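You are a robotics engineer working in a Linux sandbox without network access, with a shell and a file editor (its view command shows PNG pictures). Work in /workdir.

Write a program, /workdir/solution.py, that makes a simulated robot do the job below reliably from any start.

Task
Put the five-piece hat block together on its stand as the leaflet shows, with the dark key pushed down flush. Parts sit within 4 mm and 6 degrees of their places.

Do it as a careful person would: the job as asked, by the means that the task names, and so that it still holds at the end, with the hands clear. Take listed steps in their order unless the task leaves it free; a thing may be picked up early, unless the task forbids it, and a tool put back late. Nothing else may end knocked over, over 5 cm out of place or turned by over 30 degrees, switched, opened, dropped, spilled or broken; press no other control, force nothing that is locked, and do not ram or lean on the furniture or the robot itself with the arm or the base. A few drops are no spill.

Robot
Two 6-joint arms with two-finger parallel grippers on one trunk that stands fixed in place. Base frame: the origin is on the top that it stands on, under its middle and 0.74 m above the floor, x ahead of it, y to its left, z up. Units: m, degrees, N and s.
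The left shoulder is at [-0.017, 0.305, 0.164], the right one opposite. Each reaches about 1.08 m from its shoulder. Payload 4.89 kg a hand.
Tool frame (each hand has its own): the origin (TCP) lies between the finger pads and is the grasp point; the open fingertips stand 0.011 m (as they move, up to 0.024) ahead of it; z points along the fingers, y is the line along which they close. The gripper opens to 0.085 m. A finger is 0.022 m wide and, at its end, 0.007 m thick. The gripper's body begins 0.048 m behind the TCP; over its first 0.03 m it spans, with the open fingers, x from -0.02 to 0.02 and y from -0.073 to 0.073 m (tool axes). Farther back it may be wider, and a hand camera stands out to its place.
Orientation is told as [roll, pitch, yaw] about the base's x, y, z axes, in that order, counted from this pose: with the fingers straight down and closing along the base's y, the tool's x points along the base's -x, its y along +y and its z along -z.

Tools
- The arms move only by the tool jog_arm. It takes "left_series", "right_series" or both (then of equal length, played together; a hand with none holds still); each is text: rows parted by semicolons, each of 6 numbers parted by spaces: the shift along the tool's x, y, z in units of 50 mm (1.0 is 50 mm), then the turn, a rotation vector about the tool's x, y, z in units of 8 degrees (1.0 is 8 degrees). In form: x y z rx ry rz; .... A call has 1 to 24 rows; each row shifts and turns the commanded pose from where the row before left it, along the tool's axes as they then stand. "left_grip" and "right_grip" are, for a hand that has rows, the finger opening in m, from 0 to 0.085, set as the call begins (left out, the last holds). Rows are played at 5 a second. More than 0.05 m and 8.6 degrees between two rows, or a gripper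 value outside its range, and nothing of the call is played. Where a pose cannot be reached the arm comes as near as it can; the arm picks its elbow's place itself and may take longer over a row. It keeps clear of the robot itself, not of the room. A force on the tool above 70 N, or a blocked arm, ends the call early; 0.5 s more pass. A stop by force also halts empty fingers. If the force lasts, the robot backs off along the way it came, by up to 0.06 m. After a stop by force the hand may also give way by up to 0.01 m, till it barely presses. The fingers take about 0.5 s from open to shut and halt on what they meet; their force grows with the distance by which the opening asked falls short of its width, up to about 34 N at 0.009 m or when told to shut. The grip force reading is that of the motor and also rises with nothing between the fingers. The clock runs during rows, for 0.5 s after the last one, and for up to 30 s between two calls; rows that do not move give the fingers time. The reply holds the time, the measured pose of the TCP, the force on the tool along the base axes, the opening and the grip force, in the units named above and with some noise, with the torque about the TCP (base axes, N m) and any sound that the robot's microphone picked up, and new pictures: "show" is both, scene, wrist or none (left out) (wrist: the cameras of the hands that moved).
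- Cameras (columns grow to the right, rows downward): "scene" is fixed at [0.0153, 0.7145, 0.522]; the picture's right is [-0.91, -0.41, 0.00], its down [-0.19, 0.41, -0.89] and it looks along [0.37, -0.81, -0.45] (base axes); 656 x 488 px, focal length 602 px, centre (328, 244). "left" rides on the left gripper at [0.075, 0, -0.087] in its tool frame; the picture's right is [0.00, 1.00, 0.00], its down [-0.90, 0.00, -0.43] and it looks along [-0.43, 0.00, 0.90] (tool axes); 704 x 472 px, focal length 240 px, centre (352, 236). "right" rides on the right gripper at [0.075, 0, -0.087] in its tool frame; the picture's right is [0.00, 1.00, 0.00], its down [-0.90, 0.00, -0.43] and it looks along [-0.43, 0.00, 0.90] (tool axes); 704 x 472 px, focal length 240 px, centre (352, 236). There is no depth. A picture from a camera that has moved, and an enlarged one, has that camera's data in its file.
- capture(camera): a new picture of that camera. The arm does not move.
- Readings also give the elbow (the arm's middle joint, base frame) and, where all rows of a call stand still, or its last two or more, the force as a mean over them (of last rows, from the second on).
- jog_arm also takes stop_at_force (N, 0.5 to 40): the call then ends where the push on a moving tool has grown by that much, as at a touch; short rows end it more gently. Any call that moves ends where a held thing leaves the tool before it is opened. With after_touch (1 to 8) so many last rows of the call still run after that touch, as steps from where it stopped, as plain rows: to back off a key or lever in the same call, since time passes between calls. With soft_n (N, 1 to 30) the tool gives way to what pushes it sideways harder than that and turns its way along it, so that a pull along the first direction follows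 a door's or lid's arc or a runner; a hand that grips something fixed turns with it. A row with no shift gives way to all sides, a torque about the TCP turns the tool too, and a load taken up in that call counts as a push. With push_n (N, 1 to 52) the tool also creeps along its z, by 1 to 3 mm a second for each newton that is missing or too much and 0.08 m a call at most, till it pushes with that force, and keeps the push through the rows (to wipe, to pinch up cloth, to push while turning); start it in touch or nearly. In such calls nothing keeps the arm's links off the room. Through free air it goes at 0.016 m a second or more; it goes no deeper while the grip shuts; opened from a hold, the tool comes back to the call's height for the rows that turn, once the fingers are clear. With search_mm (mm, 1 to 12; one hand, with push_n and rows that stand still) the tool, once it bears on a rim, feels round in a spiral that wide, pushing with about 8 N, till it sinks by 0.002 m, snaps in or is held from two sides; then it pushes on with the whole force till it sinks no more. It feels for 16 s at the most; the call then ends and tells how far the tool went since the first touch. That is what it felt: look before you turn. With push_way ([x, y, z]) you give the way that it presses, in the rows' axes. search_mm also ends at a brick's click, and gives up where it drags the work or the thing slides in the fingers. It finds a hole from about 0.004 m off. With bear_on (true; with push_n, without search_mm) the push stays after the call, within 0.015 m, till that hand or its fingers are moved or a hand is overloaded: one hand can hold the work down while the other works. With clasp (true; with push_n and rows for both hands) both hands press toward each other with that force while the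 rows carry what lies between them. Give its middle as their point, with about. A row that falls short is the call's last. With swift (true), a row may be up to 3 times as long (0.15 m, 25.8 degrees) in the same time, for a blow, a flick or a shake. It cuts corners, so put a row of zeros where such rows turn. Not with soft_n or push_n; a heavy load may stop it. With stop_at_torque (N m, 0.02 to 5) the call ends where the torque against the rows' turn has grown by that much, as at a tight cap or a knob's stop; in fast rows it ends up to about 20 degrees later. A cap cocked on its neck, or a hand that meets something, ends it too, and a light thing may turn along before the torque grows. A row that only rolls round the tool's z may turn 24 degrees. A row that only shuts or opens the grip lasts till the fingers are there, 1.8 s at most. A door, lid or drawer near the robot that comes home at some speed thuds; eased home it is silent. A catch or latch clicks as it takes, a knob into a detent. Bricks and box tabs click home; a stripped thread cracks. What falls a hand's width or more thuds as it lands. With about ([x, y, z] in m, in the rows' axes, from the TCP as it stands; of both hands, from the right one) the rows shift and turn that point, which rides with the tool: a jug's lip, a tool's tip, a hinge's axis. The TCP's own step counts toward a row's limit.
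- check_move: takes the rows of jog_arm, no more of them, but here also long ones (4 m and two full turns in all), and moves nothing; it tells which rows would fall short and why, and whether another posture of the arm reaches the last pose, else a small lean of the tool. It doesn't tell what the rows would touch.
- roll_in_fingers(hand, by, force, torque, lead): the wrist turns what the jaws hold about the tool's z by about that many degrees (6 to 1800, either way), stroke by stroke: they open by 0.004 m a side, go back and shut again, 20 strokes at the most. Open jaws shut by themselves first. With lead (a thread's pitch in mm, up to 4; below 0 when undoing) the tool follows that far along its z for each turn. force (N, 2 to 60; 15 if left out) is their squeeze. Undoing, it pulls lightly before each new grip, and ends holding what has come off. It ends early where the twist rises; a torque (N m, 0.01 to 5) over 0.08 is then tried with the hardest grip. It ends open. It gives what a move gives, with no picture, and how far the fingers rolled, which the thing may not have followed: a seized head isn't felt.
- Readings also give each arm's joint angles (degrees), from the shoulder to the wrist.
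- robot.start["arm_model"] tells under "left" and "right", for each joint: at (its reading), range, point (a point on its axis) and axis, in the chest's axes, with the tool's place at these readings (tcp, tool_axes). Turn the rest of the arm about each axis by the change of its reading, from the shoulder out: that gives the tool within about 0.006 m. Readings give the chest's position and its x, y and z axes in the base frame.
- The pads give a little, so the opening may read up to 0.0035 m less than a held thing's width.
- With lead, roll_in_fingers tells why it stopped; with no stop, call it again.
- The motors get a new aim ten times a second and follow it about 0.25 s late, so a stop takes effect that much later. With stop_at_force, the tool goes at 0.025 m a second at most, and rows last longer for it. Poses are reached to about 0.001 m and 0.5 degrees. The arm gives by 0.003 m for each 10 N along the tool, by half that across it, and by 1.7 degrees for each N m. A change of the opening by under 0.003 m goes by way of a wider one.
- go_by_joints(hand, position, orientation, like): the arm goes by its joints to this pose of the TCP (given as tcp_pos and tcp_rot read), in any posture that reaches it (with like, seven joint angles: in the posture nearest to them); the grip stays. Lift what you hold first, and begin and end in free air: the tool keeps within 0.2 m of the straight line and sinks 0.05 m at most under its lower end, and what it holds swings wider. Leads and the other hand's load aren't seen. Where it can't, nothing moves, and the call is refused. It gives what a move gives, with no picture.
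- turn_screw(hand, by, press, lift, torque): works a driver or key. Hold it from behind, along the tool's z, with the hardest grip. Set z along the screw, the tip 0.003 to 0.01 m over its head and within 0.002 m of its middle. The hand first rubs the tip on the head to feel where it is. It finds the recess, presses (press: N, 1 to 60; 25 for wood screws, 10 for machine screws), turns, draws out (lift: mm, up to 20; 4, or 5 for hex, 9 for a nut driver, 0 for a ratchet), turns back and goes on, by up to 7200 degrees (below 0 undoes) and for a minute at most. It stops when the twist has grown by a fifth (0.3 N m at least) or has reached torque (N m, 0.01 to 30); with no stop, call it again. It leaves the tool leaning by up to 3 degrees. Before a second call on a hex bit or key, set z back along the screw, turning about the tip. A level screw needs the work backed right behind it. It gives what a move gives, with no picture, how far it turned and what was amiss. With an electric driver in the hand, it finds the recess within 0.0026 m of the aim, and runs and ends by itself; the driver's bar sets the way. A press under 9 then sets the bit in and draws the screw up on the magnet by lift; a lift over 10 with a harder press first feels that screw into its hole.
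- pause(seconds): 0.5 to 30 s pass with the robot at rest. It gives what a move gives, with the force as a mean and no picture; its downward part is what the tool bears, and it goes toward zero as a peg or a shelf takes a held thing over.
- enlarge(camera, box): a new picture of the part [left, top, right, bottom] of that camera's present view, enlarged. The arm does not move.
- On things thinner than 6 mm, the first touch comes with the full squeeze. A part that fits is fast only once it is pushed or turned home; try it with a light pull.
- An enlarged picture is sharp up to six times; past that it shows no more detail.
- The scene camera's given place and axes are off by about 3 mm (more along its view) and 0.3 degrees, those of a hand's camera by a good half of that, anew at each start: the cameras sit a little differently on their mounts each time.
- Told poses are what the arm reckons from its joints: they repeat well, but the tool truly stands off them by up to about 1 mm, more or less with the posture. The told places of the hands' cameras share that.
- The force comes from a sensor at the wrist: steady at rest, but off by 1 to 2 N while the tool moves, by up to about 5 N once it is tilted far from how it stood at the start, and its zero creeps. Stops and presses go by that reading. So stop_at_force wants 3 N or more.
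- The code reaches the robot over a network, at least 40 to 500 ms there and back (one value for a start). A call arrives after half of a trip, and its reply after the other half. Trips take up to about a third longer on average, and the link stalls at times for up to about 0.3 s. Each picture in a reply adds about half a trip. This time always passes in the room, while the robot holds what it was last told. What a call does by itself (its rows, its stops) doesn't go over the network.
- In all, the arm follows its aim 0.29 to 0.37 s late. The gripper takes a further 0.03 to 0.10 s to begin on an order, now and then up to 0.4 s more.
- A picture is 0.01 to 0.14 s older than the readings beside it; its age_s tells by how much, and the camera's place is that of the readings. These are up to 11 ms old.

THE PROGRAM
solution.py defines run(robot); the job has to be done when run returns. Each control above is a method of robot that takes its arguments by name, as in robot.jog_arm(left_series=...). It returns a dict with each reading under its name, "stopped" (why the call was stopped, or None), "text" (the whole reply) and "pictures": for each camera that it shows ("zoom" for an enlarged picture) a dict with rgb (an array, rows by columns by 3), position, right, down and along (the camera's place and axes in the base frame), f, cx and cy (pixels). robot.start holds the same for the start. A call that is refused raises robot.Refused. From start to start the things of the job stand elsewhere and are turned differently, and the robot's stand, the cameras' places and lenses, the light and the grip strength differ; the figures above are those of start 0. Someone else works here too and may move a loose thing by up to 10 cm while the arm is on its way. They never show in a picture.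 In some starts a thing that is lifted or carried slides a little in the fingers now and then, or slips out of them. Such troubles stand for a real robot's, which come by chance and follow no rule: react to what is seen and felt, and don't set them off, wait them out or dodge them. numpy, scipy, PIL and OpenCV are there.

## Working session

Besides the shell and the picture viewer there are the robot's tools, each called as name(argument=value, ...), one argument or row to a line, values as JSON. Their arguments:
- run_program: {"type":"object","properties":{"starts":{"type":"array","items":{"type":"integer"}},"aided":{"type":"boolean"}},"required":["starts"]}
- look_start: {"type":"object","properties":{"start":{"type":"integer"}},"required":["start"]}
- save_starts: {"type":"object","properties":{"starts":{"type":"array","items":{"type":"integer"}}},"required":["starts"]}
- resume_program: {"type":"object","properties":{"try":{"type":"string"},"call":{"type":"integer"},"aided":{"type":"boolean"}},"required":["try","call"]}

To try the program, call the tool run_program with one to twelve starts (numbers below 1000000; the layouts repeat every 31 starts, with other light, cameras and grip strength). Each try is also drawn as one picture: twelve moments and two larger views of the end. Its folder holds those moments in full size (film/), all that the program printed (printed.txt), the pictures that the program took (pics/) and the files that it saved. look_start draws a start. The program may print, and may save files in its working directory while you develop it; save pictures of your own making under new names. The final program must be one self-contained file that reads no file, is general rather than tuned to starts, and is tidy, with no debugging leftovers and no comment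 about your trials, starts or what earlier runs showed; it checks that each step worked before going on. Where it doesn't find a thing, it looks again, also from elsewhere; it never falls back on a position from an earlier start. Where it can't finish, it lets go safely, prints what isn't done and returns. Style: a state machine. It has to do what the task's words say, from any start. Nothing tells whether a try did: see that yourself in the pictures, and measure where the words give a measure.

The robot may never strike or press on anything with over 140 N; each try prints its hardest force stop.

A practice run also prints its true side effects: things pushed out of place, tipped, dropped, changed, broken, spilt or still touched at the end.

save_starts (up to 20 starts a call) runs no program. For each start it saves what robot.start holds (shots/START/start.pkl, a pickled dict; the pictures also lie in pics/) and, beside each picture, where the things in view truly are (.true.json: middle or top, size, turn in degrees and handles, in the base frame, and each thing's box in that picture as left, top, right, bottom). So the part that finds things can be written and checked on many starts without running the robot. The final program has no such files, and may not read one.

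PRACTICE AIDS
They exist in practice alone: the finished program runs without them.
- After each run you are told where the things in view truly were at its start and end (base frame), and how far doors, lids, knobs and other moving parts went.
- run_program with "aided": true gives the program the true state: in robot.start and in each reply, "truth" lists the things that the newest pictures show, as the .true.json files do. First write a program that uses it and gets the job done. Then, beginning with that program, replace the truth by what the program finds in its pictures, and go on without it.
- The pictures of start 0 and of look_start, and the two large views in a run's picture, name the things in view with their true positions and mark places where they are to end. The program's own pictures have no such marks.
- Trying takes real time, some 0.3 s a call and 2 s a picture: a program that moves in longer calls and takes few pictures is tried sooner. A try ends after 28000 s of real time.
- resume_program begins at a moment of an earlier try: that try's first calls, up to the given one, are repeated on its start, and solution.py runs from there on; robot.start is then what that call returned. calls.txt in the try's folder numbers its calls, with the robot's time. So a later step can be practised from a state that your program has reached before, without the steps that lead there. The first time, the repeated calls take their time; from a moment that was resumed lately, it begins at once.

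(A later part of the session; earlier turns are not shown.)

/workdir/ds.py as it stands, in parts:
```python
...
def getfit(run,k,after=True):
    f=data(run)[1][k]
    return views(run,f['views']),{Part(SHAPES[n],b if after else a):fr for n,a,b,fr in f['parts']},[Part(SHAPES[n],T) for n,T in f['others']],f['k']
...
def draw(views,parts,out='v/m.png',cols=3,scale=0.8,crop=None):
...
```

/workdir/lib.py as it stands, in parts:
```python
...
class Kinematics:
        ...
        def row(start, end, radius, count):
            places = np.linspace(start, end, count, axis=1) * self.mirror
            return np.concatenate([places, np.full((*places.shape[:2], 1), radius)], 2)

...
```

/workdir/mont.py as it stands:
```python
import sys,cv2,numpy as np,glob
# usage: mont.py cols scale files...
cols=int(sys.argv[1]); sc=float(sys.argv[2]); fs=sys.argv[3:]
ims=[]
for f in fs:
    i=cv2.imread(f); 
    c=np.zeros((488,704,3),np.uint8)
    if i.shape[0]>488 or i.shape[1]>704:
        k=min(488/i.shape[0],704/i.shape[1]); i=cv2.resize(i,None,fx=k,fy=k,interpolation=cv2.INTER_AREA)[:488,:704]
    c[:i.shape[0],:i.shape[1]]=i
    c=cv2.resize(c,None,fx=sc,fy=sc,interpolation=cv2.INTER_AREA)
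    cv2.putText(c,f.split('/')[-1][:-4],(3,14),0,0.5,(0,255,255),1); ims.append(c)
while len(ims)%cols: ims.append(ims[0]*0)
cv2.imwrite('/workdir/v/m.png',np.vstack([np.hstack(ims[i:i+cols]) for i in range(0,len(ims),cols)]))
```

run_program(
  starts=[19,25],
)

```text
start 19: the program ran to its end; ended at 682 s after 419 calls; force stops 0; side effects: none; picture: runs/009_start19/film.png
truly, at the start (base frame, m): hat block stand middle [0.315, 0.062, 0.015], turned -93.0 degrees; oval block collar middle [0.337, 0.336, 0.02], turned -96.0 degrees; brass block peg middle [0.337, 0.336, 0.032], turned -96.0 degrees; long block piece middle [0.331, -0.368, 0.063], turned 77.0 degrees; short block piece middle [0.247, -0.244, 0.063], turned 104.0 degrees; long block piece middle [0.371, -0.139, 0.063], turned 92.0 degrees; short block piece middle [0.123, -0.158, 0.055], turned -112.0 degrees; dark block key middle [0.221, -0.153, 0.063], turned -98.0 degrees; hat block leaflet middle [0.6, 0.06, 0.133], turned -90.0 degrees; collar board middle [0.337, 0.336, 0.01], turned -96.0 degrees; block piece board middle [0.344, -0.235, 0.004], turned -88.0 degrees
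truly, at the end (base frame, m): hat block stand middle [0.315, 0.062, 0.015], turned -93.0 degrees; oval block collar middle [0.315, 0.062, 0.036], turned -92.0 degrees; long block piece middle [0.311, 0.011, 0.085], turned -94.0 degrees; short block piece middle [0.252, 0.066, 0.085], turned 86.0 degrees; long block piece middle [0.319, 0.114, 0.085], turned 86.0 degrees; short block piece middle [0.378, 0.058, 0.085], turned -93.0 degrees; dark block key middle [0.315, 0.063, 0.085], turned -93.0 degrees

start 25: the program ran to its end; ended at 712 s after 405 calls; force stops 0; side effects: none; picture: runs/009_start25/film.png
truly, at the start (base frame, m): hat block stand middle [0.295, 0.003, 0.015], turned -97.0 degrees; oval block collar middle [0.3, 0.285, 0.02], turned -90.0 degrees; brass block peg middle [0.3, 0.285, 0.032], turned -90.0 degrees; long block piece middle [0.36, -0.467, 0.06], turned -161.0 degrees; short block piece middle [0.227, -0.285, 0.063], turned 10.0 degrees; long block piece middle [0.33, -0.19, 0.063], turned 90.0 degrees; short block piece middle [0.191, -0.194, 0.063], turned 139.0 degrees; dark block key middle [0.3, -0.285, 0.063], turned -90.0 degrees; hat block leaflet middle [0.55, 0.01, 0.133], turned -90.0 degrees; collar board middle [0.3, 0.285, 0.01], turned -90.0 degrees
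truly, at the end (base frame, m): hat block stand middle [0.295, 0.003, 0.015], turned -97.0 degrees; oval block collar middle [0.295, 0.003, 0.036], turned -97.0 degrees; brass block peg middle [0.294, 0.004, 0.03], turned -174.0 degrees; long block piece middle [0.289, -0.049, 0.085], turned -97.0 degrees; short block piece middle [0.232, 0.011, 0.085], turned 83.0 degrees; long block piece middle [0.301, 0.054, 0.085], turned 83.0 degrees; short block piece middle [0.358, -0.005, 0.085], turned -97.0 degrees; dark block key middle [0.295, 0.003, 0.085], turned -97.0 degrees
```

View /workdir/runs/009_start25/film.png

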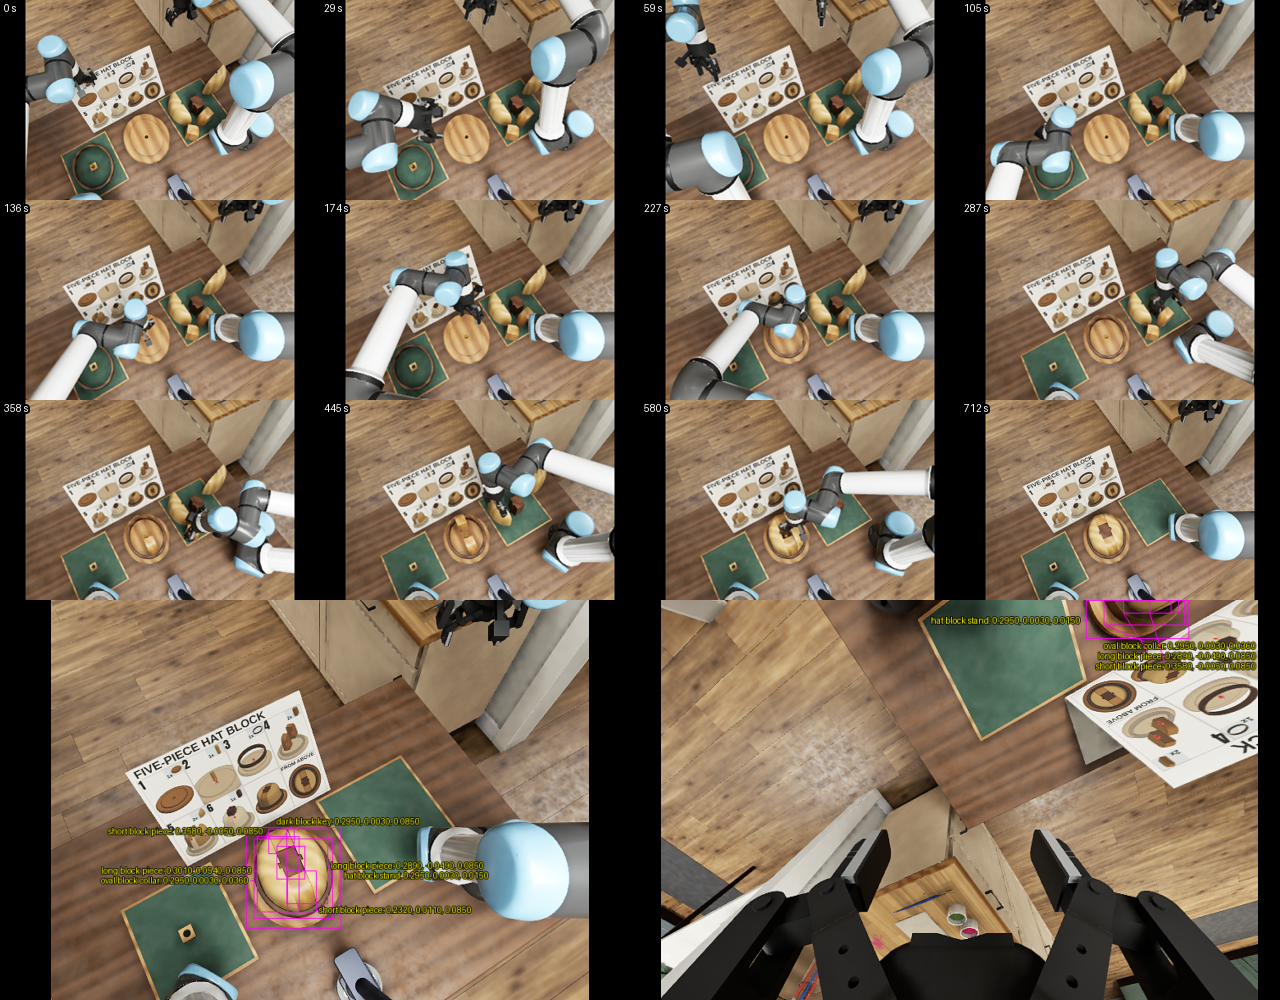

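```bash
cd /workdir && cut -c1-230 runs/009_start25/log.txt | head -75
```

```text
== find  real 0s cpu 1s
  search leaflet 9 ('(547.4 9.1 0.0|-0.0 -0.0 0.0)', array([530.,   9., 133.])) 1.8s
  search stand 9 ('(296.4 2.7 0.0|-0.0 0.0 -7.0)', array([296.,   3.,  15.])) 1.8s
  search long piece 9 ('(329.6 -241.2 11.5|0.4 0.5 -0.0)', array([ 330., -191.,   67.])) 2.3s
  search long piece 9 ('(408.2 -446.3 7.8|-1.2 -3.7 109.1)', array([ 360., -467.,   62.])) 2.2s
  search piece board 9 ('(299.1 -286.2 -0.1|-0.0 0.0 -0.1)', array([ 299., -286.,    4.])) 1.5s
  search collar board 9 ('(299.7 284.9 -0.1|-0.0 0.0 -0.0)', array([300., 285.,   4.])) 1.4s
  search collar 9 ('(300.3 283.0 9.2|0.6 0.3 0.1)', array([300., 283.,  21.])) 1.8s
  search short piece 9 ('(233.0 -147.6 9.3|0.1 -0.7 -131.1)', array([ 192., -194.,   65.])) 2.5s
  search short piece 9 ('(238.9 -347.0 12.7|0.0 0.0 99.5)', array([ 229., -285.,   68.])) 2.5s
  search key 9 ('(299.3 -285.7 7.9|-0.2 0.2 0.1)', array([ 300., -285.,   63.])) 1.9s
  search peg 9 ('(301.1 282.3 9.2|0.5 -0.1 -8.2)', array([301., 282.,  33.])) 1.4s
== choose  real 93s cpu 26s
  fit#0 [9, 10]
     peg    q0.70/0.17 (301.1 283.0 9.8|-0.3 0.0 -4.3) c [301.2 283.1  33.8] d [0.1 1.  0.7] [-0.7  0.2  3.9]
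  plan left peg 12 ('seat', '(301.2 283.2 68.2|-180.0 -0.3 -103.3)', '(296.4 2.7 0.0|0.0 -0.0 173.0)', 'cost 1.3', 0.041999999999999996) 0.4s
== take  real 122s cpu 27s
    play left 3 {} grip 0.042 -> None tcp [340.9 259.3 120.5] miss [ 0.  -0.1  0. ] F [ 1.2 -0.5  1.1] w 0.042
  fit#1 [11]
     peg    q0.58/0.09 (299.8 284.3 9.7|0.0 -0.3 -103.3) c [299.8 284.4  33.7] d [-1.3  1.3 -0.1] [-0. -0.  0.]
    play left 12 {'stop_at_force': 6}  -> None tcp [300.  284.9  68.1] miss [0.2 0.3 0. ] F [0.  0.5 0.6] w 0.042
    play left 1 {} grip 0.020 -> None tcp [299.8 284.9  67. ] miss [-0.1  0.1 -1. ] F [-0.3  0.1  0.1] w 0.02
    play left 3 {} grip 0.000 -> None tcp [299.8 284.9  67.1] miss [0.  0.  0.1] F [-0.2  0.   0.5] w 0.0155
== carry  real 139s cpu 27s
== put  real 147s cpu 27s
  fit#2 [12]
     peg    q0.57/0.07 (299.2 2.9 63.3|0.1 1.3 173.2) c [298.6   3.   87.3] d [ 1.6 -0.3 -1.4] [-0.2 -1.3  0. ]
     stand  q0.76/1.27 (295.9 2.6 0.0|-0.0 0.0 -6.6) c [295.9   2.6  15. ] d [-0.5 -0.1  0. ] [-0.  -0.   0.3]
    play left 5 {'stop_at_force': 6}  -> None tcp [294.9   2.4  96.6] miss [-0.5 -0.5 -0.3] F [ 0.2  0.1 -0.4] w 0.0155
  fit#3 [13]
     peg    q0.53/0.07 (295.7 2.4 37.9|-0.3 -0.2 173.2) c [295.8   2.3  61.9] d [ 0.2 -0.1  0.2] [-0.   0.5  0. ]
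     stand  q0.75/1.10 (296.3 2.4 0.0|-0.0 0.0 -6.7) c [296.3   2.4  15. ] d [ 0.5 -0.2  0. ] [-0.  -0.  -0.1]
    play left 1 {'stop_at_force': 8}  -> None tcp [295.1   2.6  97.3] miss [-0.1 -0.2  0.6] F [-0.6  0.3 -0.3] w 0.0155
    play left 2 {'stop_at_force': 8}  -> None tcp [295.    2.8  92. ] miss [-0.2 -0.   0.3] F [-0.7 -0.5 -0.4] w 0.0155
    play left 19 {'stop_at_force': 6, 'soft_n': 4}  -> stopped in row 16 (left hand): the force on the tool changed by as much as was asked; the commanded pose now lies on the row's line, as far along as the tool got tcp [294.6   
== release  real 170s cpu 27s
    play left 3 {} grip 0.028 -> None tcp [294.6   3.9  65.2] miss [ 0.   0.  -0.1] F [-0.4 -0.1 -0.1] w 0.0288
== check  real 175s cpu 27s
    play left 3 {} grip 0.085 -> None tcp [295.3   3.5 135.2] miss [ 0.   0.  -0.1] F [-0.5  0.2 -0.3] w 0.0848
  fit#4 [14, 15]
     stand  q0.76/3.17 (295.0 2.3 0.0|-0.0 -0.0 -6.6) c [295.    2.3  15. ] d [-1.4 -0.1  0. ] [-0.  -0.   0.1]
     peg    q0.36/0.15 (295.7 1.9 0.6|0.2 -0.1 173.2) c [295.7   2.   24.6] d [ 0.  -1.4  0.6] [-0.1  0.1 -0. ]
== choose  real 191s cpu 28s
  fit#5 [16, 17]
     collar q0.56/2.86 (299.9 283.2 10.1|0.2 0.1 -0.4) c [299.9 283.1  22.1] d [-0.5  0.3  0.9] [-0.4 -0.2 -0.5]
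  plan left collar 1 ('seat', '(349.8 207.3 44.2|-179.8 -0.0 26.0)', '(295.0 2.3 24.0|-0.0 -0.0 -6.6)', 'cost 0.8', 0.038) 0.1s
== take  real 208s cpu 28s
    play left 3 {} grip 0.038 -> None tcp [301.3 249.2 159.6] miss [0.1 0.  0. ] F [-0.6 -0.7 -0.3] w 0.0384
  fit#6 [18]
     collar q0.59/1.15 (298.4 282.0 10.0|0.6 0.2 0.1) c [298.5 281.8  22. ] d [-1.4 -1.3 -0.1] [0.4 0.1 0.5]
    play left 12 {'stop_at_force': 6}  -> None tcp [349.1 206.4  42.8] miss [-0.   0.1 -0.6] F [-0.5  0.1  0.2] w 0.0384
    play left 1 {} grip 0.016 -> None tcp [349.2 206.3  42.5] miss [ 0.  -0.1  0. ] F [0.  0.2 0. ] w 0.0164
    play left 3 {} grip 0.000 -> None tcp [349.2 206.2  42.7] miss [ 0.  -0.1  0.2] F [-0.1  0.1  0.3] w 0.0125
== carry  real 230s cpu 29s
== put  real 235s cpu 29s
  fit#7 [19]
     collar q0.56/0.79 (293.6 1.0 71.5|0.2 -0.5 -6.0) c [293.5   1.   83.5] d [-1.7 -0.9 -2. ] [ 0.1 -0.3  0.5]
     stand  q0.79/0.69 (293.0 2.5 0.1|-0.0 0.0 -7.4) c [293.    2.5  15.1] d [-2.   0.2  0. ] [-0.   0.  -0.8]
    play left 6 {'stop_at_force': 6}  -> None tcp [335.2 -78.1  75.1] miss [ 0.5  0.1 -0.5] F [-0.6  0.1 -0.9] w 0.0125
  fit#8 [20]
     collar q0.55/0.74 (293.5 2.4 40.5|-0.2 0.3 -7.5) c [293.5   2.4  52.5] d [-0.1 -0.4  0.6] [-0.3  0.1  0. ]
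     stand  q0.64/0.55 (292.6 2.5 0.1|-0.0 0.0 -7.5) c [292.6   2.5  15.1] d [-0.4  0.   0. ] [ 0.   0.  -0.2]
    play left 1 {'stop_at_force': 8}  -> None tcp [333.6 -78.5  74.8] miss [-0.5 -0.4  0.1] F [-0.5  0.5 -0.7] w 0.0125
    play left 2 {'stop_at_force': 8}  -> None tcp [334.2 -78.2  68.3] miss [ 0.1 -0.1  0.6] F [-0.1  0.  -0.9] w 0.0125
    play left 7 {'stop_at_force': 6, 'soft_n': 4}  -> stopped in row 7 (left hand): the force on the tool changed by as much as was asked; the commanded pose now lies on the row's line, as far along as the tool got tcp [334.  -78.
== release  real 260s cpu 29s
    play left 3 {} grip 0.024 -> None tcp [334.  -78.5  58.4] miss [0.  0.1 0. ] F [-0.5  0.3  0.7] w 0.0237
== check  real 265s cpu 29s
    play left 3 {} grip 0.085 -> None tcp [334.3 -79.5 128.3] miss [-0.4 -0.3  0. ] F [-0.3 -0.1 -0.5] w 0.085
  fit#9 [21, 22]
     stand  q0.62/2.33 (293.1 1.0 0.1|-0.0 0.0 -6.5) c [293.1   1.   15.1] d [ 0.5 -1.5  0. ] [-0.  -0.   1.1]
     peg    q0.41/0.14 (292.5 2.6 0.6|0.2 -0.1 172.0) c [292.6   2.7  24.6] d [-0.8  0.4 -0. ] [ 0.  -0.  -0.3]
     collar q0.52/2.12 (293.1 0.8 22.5|1.3 0.2 -6.1) c [293.2   0.6  34.5] d [ 0.6 -1.7 -1.6] [1.  0.  1.5]
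== choose  real 282s cpu 29s
  fit#10 [23, 24]
```

```bash
cd /workdir && cat > lg.sh <<'EOF'
#!/bin/bash
sed -e 's/stopped in row \([0-9]*\) ([a-z]* hand): the force on the tool changed by as much as was asked; the commanded pose now lies on the row.s line, as far along as the tool got/TOUCH@\1/' -e "s/'stop_at_force'/saf/" -e 's/ c \[[^]]*\]//' -e 's/  */ /g' runs/$1/log.txt
EOF
chmod +x lg.sh; ./lg.sh 009_start25 | grep -n "TOUCH\|push_n"; ./lg.sh 009_start19 | grep -n "TOUCH\|push_n"; ./lg.sh 009_start25 | tail -82 | grep -v "grip 0.0"
cat > sf.py <<'EOF'
# show fits: sf.py run k [k...]
import sys
from ds import *
run=sys.argv[1]; fs=[]
for k in sys.argv[2:]:
    V,fr,others,_=getfit(run,int(k))
    for i,v in enumerate(V):
        draw([v],[*fr,*others],out=f'v/f{k}_{i}.png',cols=1,scale=1); fs.append(f'v/f{k}_{i}.png')
os.system('python3 mont.py %d %s '%((3,0.85) if len(fs)>4 else (2,1))+' '.join(fs))
EOF
python3 sf.py 009_start25 3 4 8
```

```text
35: play left 19 {saf: 6, 'soft_n': 4} -> TOUCH@16 tcp [294.6 3.9 65.3] miss [-0.8 0.4 9.6] F [-0.1 0. 0.6] w 0.0155
65: play left 7 {saf: 6, 'soft_n': 4} -> TOUCH@7 tcp [334. -78.6 58.4] miss [-0.5 -0.2 3. ] F [-0.5 0.3 0.7] w 0.0125
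97: play right 4 {saf: 6, 'soft_n': 4} -> TOUCH@4 tcp [233.9 12.4 119.2] miss [0.4 0.5 3.5] F [ 0. -0.4 -0.2] w 0.0588
130: play right 3 {saf: 6, 'soft_n': 4} -> TOUCH@3 tcp [353.6 -4.1 123.6] miss [ 0.7 -0.2 2.7] F [0. 0. 0.1] w 0.0433
197: play right 13 {saf: 6, 'soft_n': 4} -> TOUCH@13 tcp [288.5 -47.3 118.1] miss [-0.3 0.2 3.3] F [-0.4 -0.2 -2.4] w 0.0552
237: play right 14 {saf: 8} -> TOUCH@14 tcp [295.1 2.8 163.8] miss [0.3 0.1 3.7] F [ 0.7 -0.5 0.9] w 0.0
238: play right 10 {'push_n': 30} -> None tcp [295.1 2.9 163.7] miss [ 0. 0.1 -0.1] F [-4.5 -6.3 30.9] w 0.0
36: play left 18 {saf: 6, 'soft_n': 4} -> TOUCH@17 tcp [315.9 60.8 64. ] miss [ 0.8 -0.4 7.3] F [-0.3 -0.1 0.8] w 0.0161
66: play left 6 {saf: 6, 'soft_n': 4} -> TOUCH@6 tcp [361.3 -14.5 58. ] miss [ 0.4 -0.1 2.5] F [-0.2 -0.2 0.5] w 0.0125
98: play right 4 {saf: 6, 'soft_n': 4} -> TOUCH@4 tcp [371.2 58.6 123.3] miss [-0.4 0.7 3.1] F [-0.9 -0.2 -0.2] w 0.0432
131: play right 4 {saf: 6, 'soft_n': 4} -> TOUCH@4 tcp [256.9 65.1 129.8] miss [0.2 0. 3. ] F [0.3 1.2 0.4] w 0.0432
198: play right 13 {saf: 6, 'soft_n': 4} -> TOUCH@13 tcp [310.8 11.9 118.2] miss [0.4 0.2 3.7] F [-0.2 0.8 -2.8] w 0.0551
238: play right 14 {saf: 8} -> TOUCH@14 tcp [314.9 63.1 163.8] miss [0.6 0.1 3.9] F [-0.3 0. 1.1] w 0.0
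239: play right 10 {'push_n': 30} -> None tcp [314.9 63.3 163.7] miss [ 0. 0.2 -0.1] F [-5.1 -5.3 29.3] w 0.0
 collar q0.75/1.44 (294.6 2.4 23.9|-0.1 -0.1 -6.8) d [-0.4 0. -0.2] [ 0.2 -0.2 0.1]
 short q0.86/0.63 (295.1 2.3 29.7|0.0 -0.1 -6.7) d [-0.3 0.6 -0.2] [ 0.1 -0.1 0.3]
 short q0.84/0.58 (294.3 3.1 29.9|-0.1 -0.1 173.9) d [-0.3 -0.4 -0.1] [0.1 0. 0.4]
 long p q0.82/0.68 (295.0 2.6 30.0|-0.0 0.1 -6.5) d [-0.2 -0.5 -0.2] [-0.2 -0.2 0.1]
== choose real 586s cpu 36s
 fit#25 [44, 45]
 long p q0.85/1.20 (407.4 -445.9 6.0|-1.4 -3.7 109.3) d [-0.8 0.1 -2. ] [ 0.1 -0.2 0.2]
 plan right long piece 1 ('seat', '(360.1 -468.5 93.6|178.6 -3.7 109.3)', '(294.6 3.0 30.0|0.0 -0.0 173.1)', 'cost 1.4', 0.082) 0.2s
== take real 606s cpu 37s
 fit#26 [46]
 long p q0.79/0.41 (408.1 -445.7 6.0|-1.2 -3.7 109.2) d [0.8 0.3 0.2] [-0.1 0.1 -0.1]
 play right 12 {saf: 6} -> None tcp [ 361.8 -468.7 94.3] miss [ 0.7 -0.6 0.6] F [ 0.7 -0.5 0.1] w 0.0825
== carry real 635s cpu 37s
== put real 651s cpu 37s
 fit#27 [47]
 long p q0.67/0.30 (290.9 -21.8 80.6|-0.2 -0.1 172.9) d [-0.2 0. 0.7] [-0.1 0. -0. ]
 stand q0.78/0.38 (294.4 3.7 -0.0|-0.0 -0.0 -7.6) d [-0.1 0.7 -0. ] [-0. -0. -0.6]
 play right 6 {saf: 6} -> None tcp [287. -54.3 143.2] miss [-0.1 0.2 -0.6] F [-0.1 -0.3 -3.8] w 0.0552
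 fit#28 [48]
 long p q0.68/0.31 (293.6 -4.2 55.9|-0.0 -0.1 172.4) d [ 0.3 -0. 0.2] [-0. 0. 0.]
 stand q0.79/0.44 (294.6 3.6 -0.0|-0.0 -0.0 -7.2) d [ 0.2 -0.1 -0. ] [-0. -0. 0.4]
 play right 1 {saf: 8} -> None tcp [287. -54.5 143.3] miss [-0.3 0.1 -0.3] F [ 0.5 -0.8 -3.7] w 0.0552
 play right 3 {saf: 8} -> None tcp [288.1 -46.9 138.3] miss [-0.2 0.2 -0.3] F [ 0.2 -0.5 -3.7] w 0.0552
 play right 13 {saf: 6, 'soft_n': 4} -> TOUCH@13 tcp [288.5 -47.3 118.1] miss [-0.3 0.2 3.3] F [-0.4 -0.2 -2.4] w 0.0552
== release real 681s cpu 37s
== check real 685s cpu 37s
 fit#29 [49, 50]
 stand q0.75/1.40 (294.9 3.4 -0.0|-0.0 -0.0 -6.3) d [ 0.2 -0.2 -0. ] [ 0. -0. 0.9]
 peg q0.00/0.00 (293.9 4.1 5.7|0.2 -0.0 171.4) d [0. 0. 0.] [0. 0. 0.]
 collar q0.73/1.16 (295.1 2.6 24.3|-0.2 0.2 -6.5) d [ 0.5 -0.4 0.5] [-0.1 0.3 0.5]
 short q0.88/0.35 (295.0 2.3 30.0|-0.2 0.0 -6.6) d [0. 0. 0.2] [-0.2 0.2 0.3]
 short q0.69/0.22 (294.5 4.3 30.2|-0.1 -0.3 174.4) d [ 0.2 -0.3 0.5] [0.1 0.1 0.7]
 long p q0.72/0.71 (295.1 3.1 30.0|0.0 0.1 -6.7) d [-0. -0. 0.1] [ 0. -0. 0.1]
 long p q0.80/0.64 (295.1 2.0 30.0|0.2 -0.1 172.7) d [ 0.4 -0.7 0. ] [ 0. -0. 0.1]
== choose real 709s cpu 38s
 fit#30 [51, 52]
 key q0.78/1.00 (300.0 -285.2 7.0|-0.0 -0.2 -0.0) d [ 0.3 0.3 -0.9] [ 0.2 -0.4 -0.1]
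 plan right key 1 ('seat', '(299.7 -285.2 101.3|-179.8 -0.0 -90.0)', '(294.9 3.4 30.0|-0.0 -0.0 -6.3)', 'cost 1.1', 0.085) 0.1s
== take real 731s cpu 39s
 fit#31 [53]
 key q0.75/0.47 (299.8 -285.5 7.1|0.1 -0.1 0.0) d [-0.1 -0.4 0.1] [0.2 0.1 0. ]
 play right 12 {saf: 6} -> None tcp [ 299.4 -285.7 100.9] miss [-0.3 0. -0.6] F [ 0.4 -0.5 -0.1] w 0.085
== carry real 757s cpu 39s
== put real 770s cpu 39s
 fit#32 [54]
 key q0.65/0.43 (295.4 4.7 170.2|0.0 -0.0 -6.2) d [0. 0.5 0.1] [ 0.1 0. -0.1]
 stand q0.79/0.64 (294.5 2.6 -0.0|-0.0 -0.0 -6.6) d [-0.4 -0.7 -0. ] [ 0. -0. -0.3]
 play right 4 {saf: 6} -> None tcp [295. 2.4 242. ] miss [ 0.4 -0.7 -0.1] F [ 0.5 -0.7 -2.7] w 0.0629
 fit#33 [55]
 key q0.67/0.43 (294.8 1.7 147.9|-0.0 -0.1 -6.6) d [-0.1 0. 0. ] [-0. -0.1 0. ]
 stand q0.79/0.60 (294.8 2.7 -0.0|-0.0 -0.0 -6.5) d [ 0.3 0.1 -0. ] [ 0. -0. 0.1]
 play right 1 {saf: 8} -> None tcp [295.2 3.2 242.2] miss [0.2 0.1 0.1] F [ 0.6 -0.8 -2.2] w 0.0629
 play right 2 {saf: 8} -> None tcp [295.1 2.9 237.6] miss [ 0.1 -0.2 0.5] F [ 0.2 -0.5 -2.2] w 0.0629
 play right 37 {saf: 6, 'soft_n': 4} -> None tcp [295.2 2.6 163.7] miss [ 0.3 0. -0.4] F [-0.1 -0.6 -1.5] w 0.0629
== release real 806s cpu 39s
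== press real 810s cpu 40s
 play right 14 {saf: 8} -> TOUCH@14 tcp [295.1 2.8 163.8] miss [0.3 0.1 3.7] F [ 0.7 -0.5 0.9] w 0.0
 play right 10 {'push_n': 30} -> None tcp [295.1 2.9 163.7] miss [ 0. 0.1 -0.1] F [-4.5 -6.3 30.9] w 0.0
 play right 3 {} -> the arm fell short tcp [294.8 2.6 202. ] miss [ -0. -0.1 -12.1] F [ 0.1 0. -0.5] w 0.0
== check real 830s cpu 40s
 fit#34 [56, 57]
 stand q0.75/1.34 (294.2 3.4 -0.1|-0.0 -0.0 -6.9) d [-0.6 0.7 -0. ] [-0. -0. -0.4]
 peg q0.00/0.00 (293.8 3.5 5.7|0.2 -0.0 171.2) d [0. 0. 0.] [0. 0. 0.]
 collar q0.73/1.21 (294.5 2.4 24.3|-0.1 0.1 -6.3) d [-0.6 0.5 -0. ] [ 0. -0.1 0.4]
 short q0.81/0.19 (296.1 2.1 33.3|-0.0 0.4 -6.9) d [1.4 0.2 2.9] [ 0.2 0.3 -0.1]
 short q0.78/0.31 (294.1 5.1 29.8|-0.3 -0.3 174.5) d [-0.4 0.9 -0.4] [0.2 0. 0.4]
 long p q0.82/0.41 (294.7 3.0 30.1|0.1 -0.0 -7.2) d [-0.2 0.4 0.2] [ 0.1 -0.1 -0.3]
 long p q0.87/0.38 (294.6 2.1 30.1|0.1 0.0 172.7) d [-0.4 0.7 -0. ] [ 0.1 -0.1 0.2]
 key q0.71/0.25 (293.5 3.4 29.7|0.2 0.5 -6.9) d [-1.1 0.8 -0.3] [ 0.1 0.1 -0.8]
== choose real 845s cpu 40s
== finish real 845s cpu 40s
```

View /workdir/v/m.png

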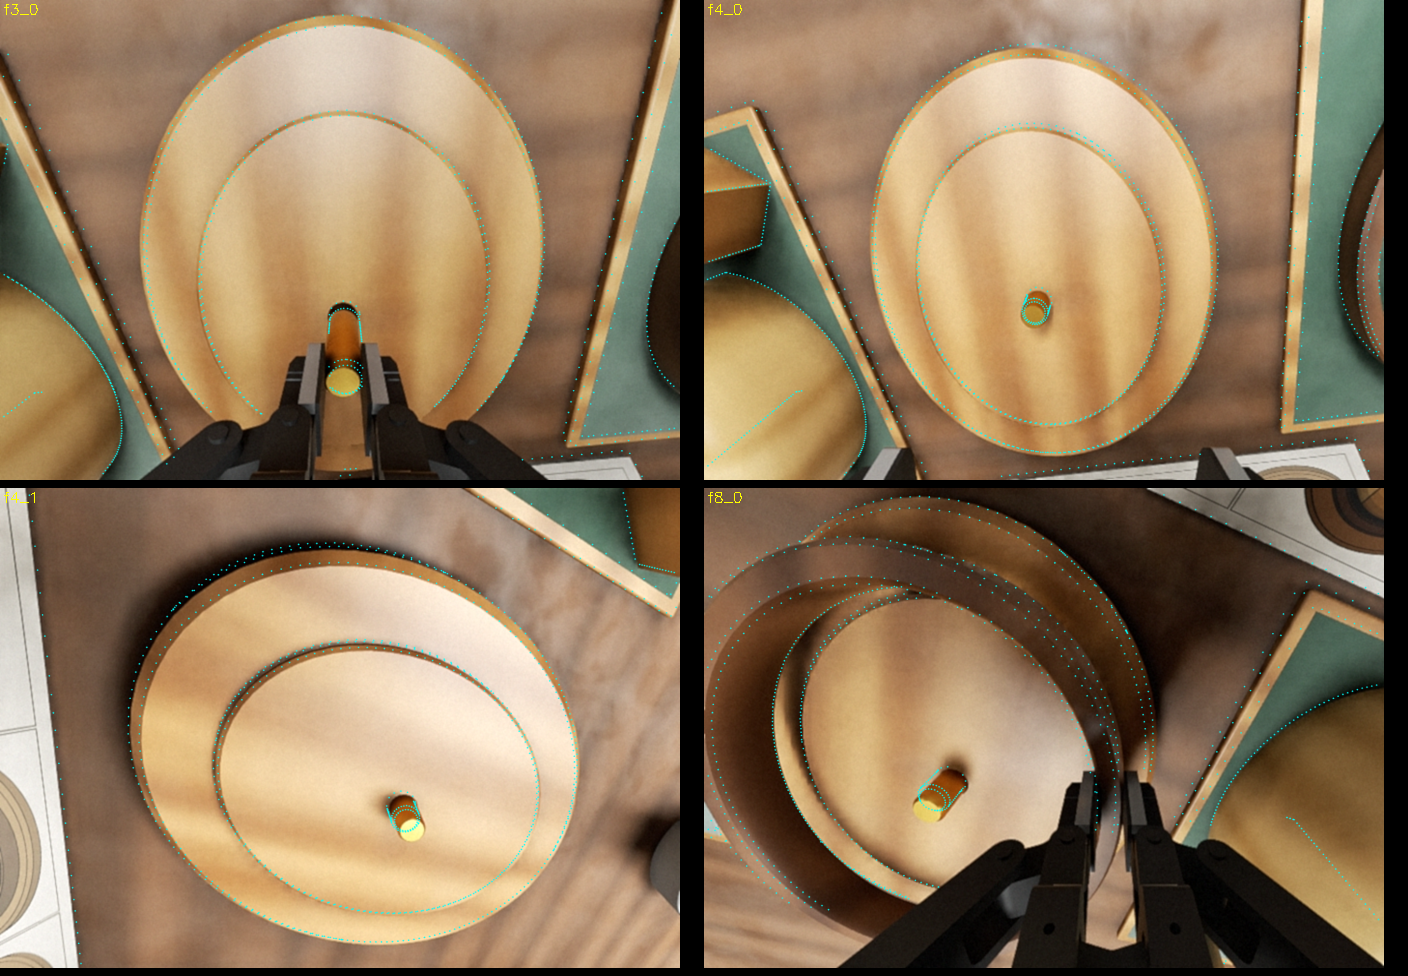

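```bash
cd /workdir && wc -l src/*.py && cat src/a_head.py src/b_shapes.py
```

```text
   92 src/a_head.py
  220 src/b_shapes.py
  124 src/c_arm.py
   58 src/d_view.py
  225 src/e_find.py
  249 src/f_cell.py
  153 src/g_plan.py
  266 src/h_job.py
 1387 total
"""Assembles the five-piece hat block on its stand.

The leaflet's order is: brass peg, oval collar, two short pieces, two long pieces, dark key.
Things are found by fitting edge models to the hand cameras' pictures, every motion is checked
against a model of both arms and of the table, and the job itself is the state machine in Job.
Lengths are in metres and angles in degrees, unless a line says otherwise. Poses are 4x4 matrices.
"""
import itertools
from dataclasses import dataclass, field

import cv2
import numpy as np
from scipy.linalg import block_diag
from scipy.spatial import ConvexHull
from scipy.spatial.distance import cdist
from scipy.spatial.transform import Rotation

MM = 0.001
UP = np.array([0.0, 0.0, 1.0])
HANDS = ("left", "right")


# ---------------------------------------------------------------------------------------------
# Poses
# ---------------------------------------------------------------------------------------------

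def pose_of(place=(0, 0, 0), axes=None):
    pose = np.eye(4)
    pose[:3, 3] = place
    if axes is not None:
        pose[:3, :3] = axes
    return pose


def shift(x=0.0, y=0.0, z=0.0):
    return pose_of((x, y, z))


def turn(order, *angles):
    return pose_of(axes=Rotation.from_euler(order, np.squeeze(angles), degrees=True).as_matrix())


def inverse(pose):
    return pose_of(-pose[:3, :3].T @ pose[:3, 3], pose[:3, :3].T)


def apply(pose, points):
    return np.asarray(points) @ pose[:3, :3].T + pose[:3, 3]


def unit(vectors):
    return vectors / (np.linalg.norm(vectors, axis=-1, keepdims=True) + 1e-12)


def dot(a, b):
    return (a * b).sum(-1)


def nudged(pose, twist, pivot):
    """The pose shifted by twist[:3] and turned about the pivot by twist[3:] (radians)."""
    axes = cv2.Rodrigues(np.asarray(twist[3:], float))[0]
    return pose_of(pivot + twist[:3] - axes @ pivot, axes) @ pose


def twist_between(start, end, point=(0, 0, 0)):
    """The shift of a point of the frame, and the frame's turn (radians), from start to end."""
    spin = Rotation.from_matrix(end[:3, :3] @ start[:3, :3].T).as_rotvec()
    return np.r_[apply(end, point) - apply(start, point), spin]


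def gap(start, end, point=(0, 0, 0)):
    """Distance and angle between two poses."""
    twist = twist_between(start, end, point)
    return np.linalg.norm(twist[:3]), np.degrees(np.linalg.norm(twist[3:]))


def straight(start, end, steps):
    """Poses on the straight way from start (left out) to end."""
    twist = twist_between(start, end)
    return [nudged(start, twist * k / steps, start[:3, 3]) for k in range(1, steps + 1)]


def tilt_of(pose):
    return np.degrees(np.arccos(np.clip(pose[2, 2], -1, 1)))


def heading_of(pose):
    return np.degrees(np.arctan2(pose[1, 0], pose[0, 0]))


FINGERS_DOWN = turn("y", 180)


# ---------------------------------------------------------------------------------------------
# Shapes
# ---------------------------------------------------------------------------------------------

def sphere_directions(count):
    height = 1 - (2 * np.arange(count) + 1) / count
    angle = np.arange(count) * np.pi * (3 - 5 ** 0.5)
    radius = np.sqrt(1 - height ** 2)
    return np.stack([radius * np.cos(angle), radius * np.sin(angle), height], 1)


class Solid:
    """A convex body, as the planes that bound it."""

    def __init__(self, corners_mm):
        corners = np.reshape(corners_mm, (-1, 3)) * MM
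        hull = ConvexHull(corners)
        faces = unit(np.unique(np.round(hull.equations[:, :3], 3), axis=0))
        self.normals = np.vstack([faces, sphere_directions(60)]).astype(np.float32)
        self.offsets = (corners @ self.normals.T).max(0).astype(np.float32)
        self.faces = len(faces)
        self.centre = (corners.min(0) + corners.max(0)) / 2
        self.radius = np.linalg.norm(corners - self.centre, axis=1).max()

    def distance(self, points):
        return (points.astype(np.float32) @ self.normals.T - self.offsets).max(1)

    def hides(self, points, eye):
        """Which of the points have the body between them and the eye."""
        rays = unit(eye - points)
        offset = self.centre - points
        along = dot(offset, rays).clip(0)
        hidden = np.linalg.norm(offset - rays * along[:, None], axis=1) < self.radius
        if hidden.any():
            normals = self.normals[:self.faces].T
            room = self.offsets[:self.faces] - 0.4 * MM - points[hidden] @ normals
            rate = rays[hidden] @ normals
            reach = room / np.where(np.abs(rate) < 1e-9, 1e-9, rate)
            enter = np.where(rate < -1e-9, reach, 0).max(1)
            hidden[hidden] = enter < np.where(rate >= -1e-9, reach, np.inf).min(1)
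        return hidden


class Shape:
    """A body skinned over a stack of anticlockwise rings (mm), with points along its edges.

    rests: the turns that lay it on a side on which it can lie; twins: the turns that leave it
    looking the same.
    """

    def __init__(self, name, rings, solids, rests=(), twins=(), spacing=2.5, hides_itself=False):
        rings = np.array(rings, float) * MM
        self.name, self.spacing, self.hides_itself = name, spacing * MM, hides_itself
        self.solids = [Solid(corners) for corners in solids]
        self.rests, self.twins = [np.eye(4), *rests], [np.eye(4), *twins]
        corners = rings.reshape(-1, 3)
        self.corners = corners[ConvexHull(corners).vertices]
        self.centre = (corners.min(0) + corners.max(0)) / 2
        self.radius = np.linalg.norm(corners - self.centre, axis=1).max()
        self.height = corners[:, 2].max()

        beside = np.roll(rings, -1, 1)
        faces = unit(np.cross(beside[1:] - rings[:-1], rings[1:] - beside[:-1]))
        lid = np.broadcast_to(UP, faces[:1].shape)
        below, above = (faces[-1:], faces[:1]) if np.allclose(rings[0], rings[-1]) else (-lid, lid)
        skin = np.concatenate([below, faces, above])
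        start, end, first, second = (np.vstack([a.reshape(-1, 3), b.reshape(-1, 3)]) for a, b in (
            (rings, rings[:-1]), (beside, rings[1:]), (skin[1:], np.roll(faces, 1, 1)), (skin[:-1], faces)))
        length = np.linalg.norm(end - start, axis=1) * (dot(first, second) < 0.99999)
        total = np.cumsum(length)
        marks = np.arange(spacing * MM / 2, total[-1], spacing * MM)
        edge = np.searchsorted(total, marks)
        self.tangents = unit(end - start)[edge]
        self.points = end[edge] - self.tangents * (total[edge] - marks)[:, None]
        self.first, self.second = first[edge], second[edge]
        self.sharp = dot(self.first, self.second) < np.cos(np.radians(32))
        self.convex = dot(np.cross(self.first, self.second), self.tangents) > 0
        # Edges that run close together look like one, so each counts for less.
        close = (cdist(self.points, self.points) < 4.5 * MM) & (np.abs(self.tangents @ self.tangents.T) > 0.9) & self.sharp
        self.showing = np.where(self.sharp, 1 / (close.sum(1) * spacing / 9).clip(1), self.convex * 1.0)
        grid = np.mgrid[tuple(slice(a, b, 0.008) for a, b in zip(corners.min(0), corners.max(0)))].reshape(3, -1).T
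        depth = np.min([solid.distance(grid) for solid in self.solids], 0)
        surface = np.vstack([self.points, grid[(depth < 1e-4) & (depth > -0.008)]])
        self.skin = surface[np.unique(np.round(surface / 0.018), axis=0, return_index=True)[1]]

    def edges_seen_from(self, eye):
        """Indices of the edge points that show as outline or crease from the eye."""
        rays = eye - self.points
        first, second = dot(self.first, rays) > 0, dot(self.second, rays) > 0
        seen = np.flatnonzero((self.convex & (first != second)) | (self.sharp & first & second))
        for solid in self.solids if self.hides_itself else ():
            seen = seen[~solid.hides(self.points[seen], eye)]
        return seen


def oval(a, b, z, count=48):
    angle = np.arange(count) * 2 * np.pi / count
    return np.stack([a * np.cos(angle), b * np.sin(angle), np.full(count, z)], 1)


def oblong(a, b, z):
    return np.array([(a, -b, z), (a, b, z), (-a, b, z), (-a, -b, z)], float)


# The crown is an oval of 94 by 80 mm half-axes that narrows upward: (height in mm, scale).
CROWN = ((0, 0.982), (1.6, 1), (28, 0.997), (50, 0.986), (70, 0.968), (85.8, 0.934), (96.8, 0.885),
         (103.9, 0.82), (108.3, 0.73), (110, 0.61))
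HALF_TURN = turn("z", 180)


def make_short():
    rings = []
    for z, scale in CROWN:
        arc = [(94 * np.sqrt(scale ** 2 - (y / 80) ** 2), y, z) for y in np.linspace(-21.5, 21.5, 5)]
        rings.append([*arc, (32, 21.5, z), (32, -21.5, z)])
    return Shape("short piece", rings, [rings], rests=[turn("x", 90), turn("x", -90), turn("y", -90), turn("y", 87)])


def make_long():
    def ring(z, scale, count):
        angle = np.linspace(-1, 1, count) * np.arccos(22 / (80 * scale))
        return [(-94 * scale * np.sin(a), 80 * scale * np.cos(a), z) for a in angle]

    rings = [ring(z, scale, 21) + [(-7, 22, z), (-7, 28, z), (7, 28, z), (7, 22, z)] for z, scale in CROWN]
    solid = [ring(*CROWN[k], 9) for k in (0, 3, 5, 7, 9)]
    return Shape("long piece", rings, [solid], rests=[turn("x", 90), turn("x", -88)])


def make_key():
    def ring(z, inset, rib):
        a, b, c = 31.5 - inset, 21.5 - inset, 27 - inset
        half = [(a, -b), (a, b), (rib, b), (rib, c), (-rib, c), (-rib, b)]
        return [(side * x, side * y, z) for side in (1, -1) for x, y in half]

    rings = np.array([ring(0, 3, 6), ring(8, 0, 6), ring(109.3, 0, 6), ring(110, 0.6, 5.4)])
    return Shape("key", rings, [rings[:, [0, 1, 6, 7]], rings[:, [3, 4, 9, 10]]], twins=[HALF_TURN], hides_itself=True,
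                 rests=[turn("y", 90), turn("x", 90)])


def make_peg():
    rings = [oval(r, r, z, 20) for r, z in ((6.5, 0), (8, 1.5), (8, 46.5), (6.5, 48))]
    return Shape("peg", rings, [rings], rests=[turn("y", 90), turn("y", 62)], twins=[shift(z=0.048) @ turn("x", 180)], spacing=1.5)


def make_collar():
    rings = np.array([oval(95 + d, 81 + d, z) for d, z in ((0, 0), (12, 0), (12, 22), (10, 24), (2, 24), (0, 22), (0, 0))])
    solids = [rings[:, np.arange(k, k + 4) % 48] for k in range(0, 48, 3)]
    return Shape("collar", rings, solids, twins=[HALF_TURN], spacing=4)


def make_stand():
    steps = ((34, 0), (34, 18), (29, 24), (0, 24), (0, 28), (-2, 30))
    rings = np.array([oval(94 + d, 80 + d, z) for d, z in steps] + [oval(8.5, 8.5, 30), oval(8.5, 8.5, 29.9)])
    return Shape("stand", rings, [rings[:3, ::2], rings[3:6, ::2]], twins=[HALF_TURN], spacing=4, hides_itself=True)


def make_leaflet():
    rings = [[(x + 3, -210, z), (x + 3, 210, z), (x, 210, z), (x, -210, z)] for x, z in ((-95, 2), (57, 264))]
    return Shape("leaflet", rings, [np.vstack([*rings, oblong(97, 210, 0)])], spacing=8)


def make_board(name, a, b, *fittings):
    rings = [oblong(a, b, 0), oblong(a, b, 8), oblong(a - 8, b - 8, 8), oblong(a - 8, b - 8, 7.7)]
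    return Shape(name, rings, [rings[:2], *fittings], twins=[HALF_TURN], spacing=10)


SHORT, LONG, KEY, PEG = make_short(), make_long(), make_key(), make_peg()
COLLAR, STAND, LEAFLET = make_collar(), make_stand(), make_leaflet()
PIECE_BOARD = make_board("piece board", 145, 140)
COLLAR_BOARD = make_board("collar board", 135, 120, [oblong(15, 15, 8), oblong(15, 15, 20)])
FLAT_ON_TABLE = (LEAFLET, STAND, PIECE_BOARD, COLLAR_BOARD)
PLATEAU, RIM, BOARD = 0.030, 0.024, 0.008


@dataclass(eq=False)
class Part:
    shape: Shape
    pose: np.ndarray = None
    seat: np.ndarray = None     # its pose on the stand, once it has been put there
    last_seen: np.ndarray = None

    @property
    def centre(self):
        return apply(self.pose, self.shape.centre)

    @property
    def lowest(self):
        return apply(self.pose, self.shape.corners)[:, 2].min()

    def lose(self):
        self.last_seen, self.pose, self.seat = self.centre, None, None

    def like(self, other, distance, angle):
        """Whether another part of this shape stands in about the same way at about the same place."""
        if np.linalg.norm(self.centre - other.centre) > distance:
            return False
        if self.shape is PEG:
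            return abs(self.pose[:3, 2] @ other.pose[:3, 2]) > np.cos(np.radians(angle))
        return min(gap(self.pose @ twin, other.pose)[1] for twin in self.shape.twins) < angle

    def distance(self, points, radii=0.0, within=0.05):
        """The least distance of some balls from the part, or `within` if none is nearer."""
        local, radii = apply(inverse(self.pose), points), np.broadcast_to(radii, len(points))
        near = np.linalg.norm(local - self.shape.centre, axis=1) - radii < self.shape.radius + within
        local, radii, least = local[near], radii[near], within
        for solid in self.shape.solids:
            near = np.linalg.norm(local - solid.centre, axis=1) - radii < solid.radius + least
            if near.any():
                least = min(least, (solid.distance(local[near]) - radii[near]).min())
        return least

    def hides(self, points, eye):
        back = inverse(self.pose)
        local, eye = apply(back, points), apply(back, eye)
        hidden = np.zeros(len(points), bool)
        for solid in self.shape.solids:
            hidden |= solid.hides(local, eye)
        return hidden
```

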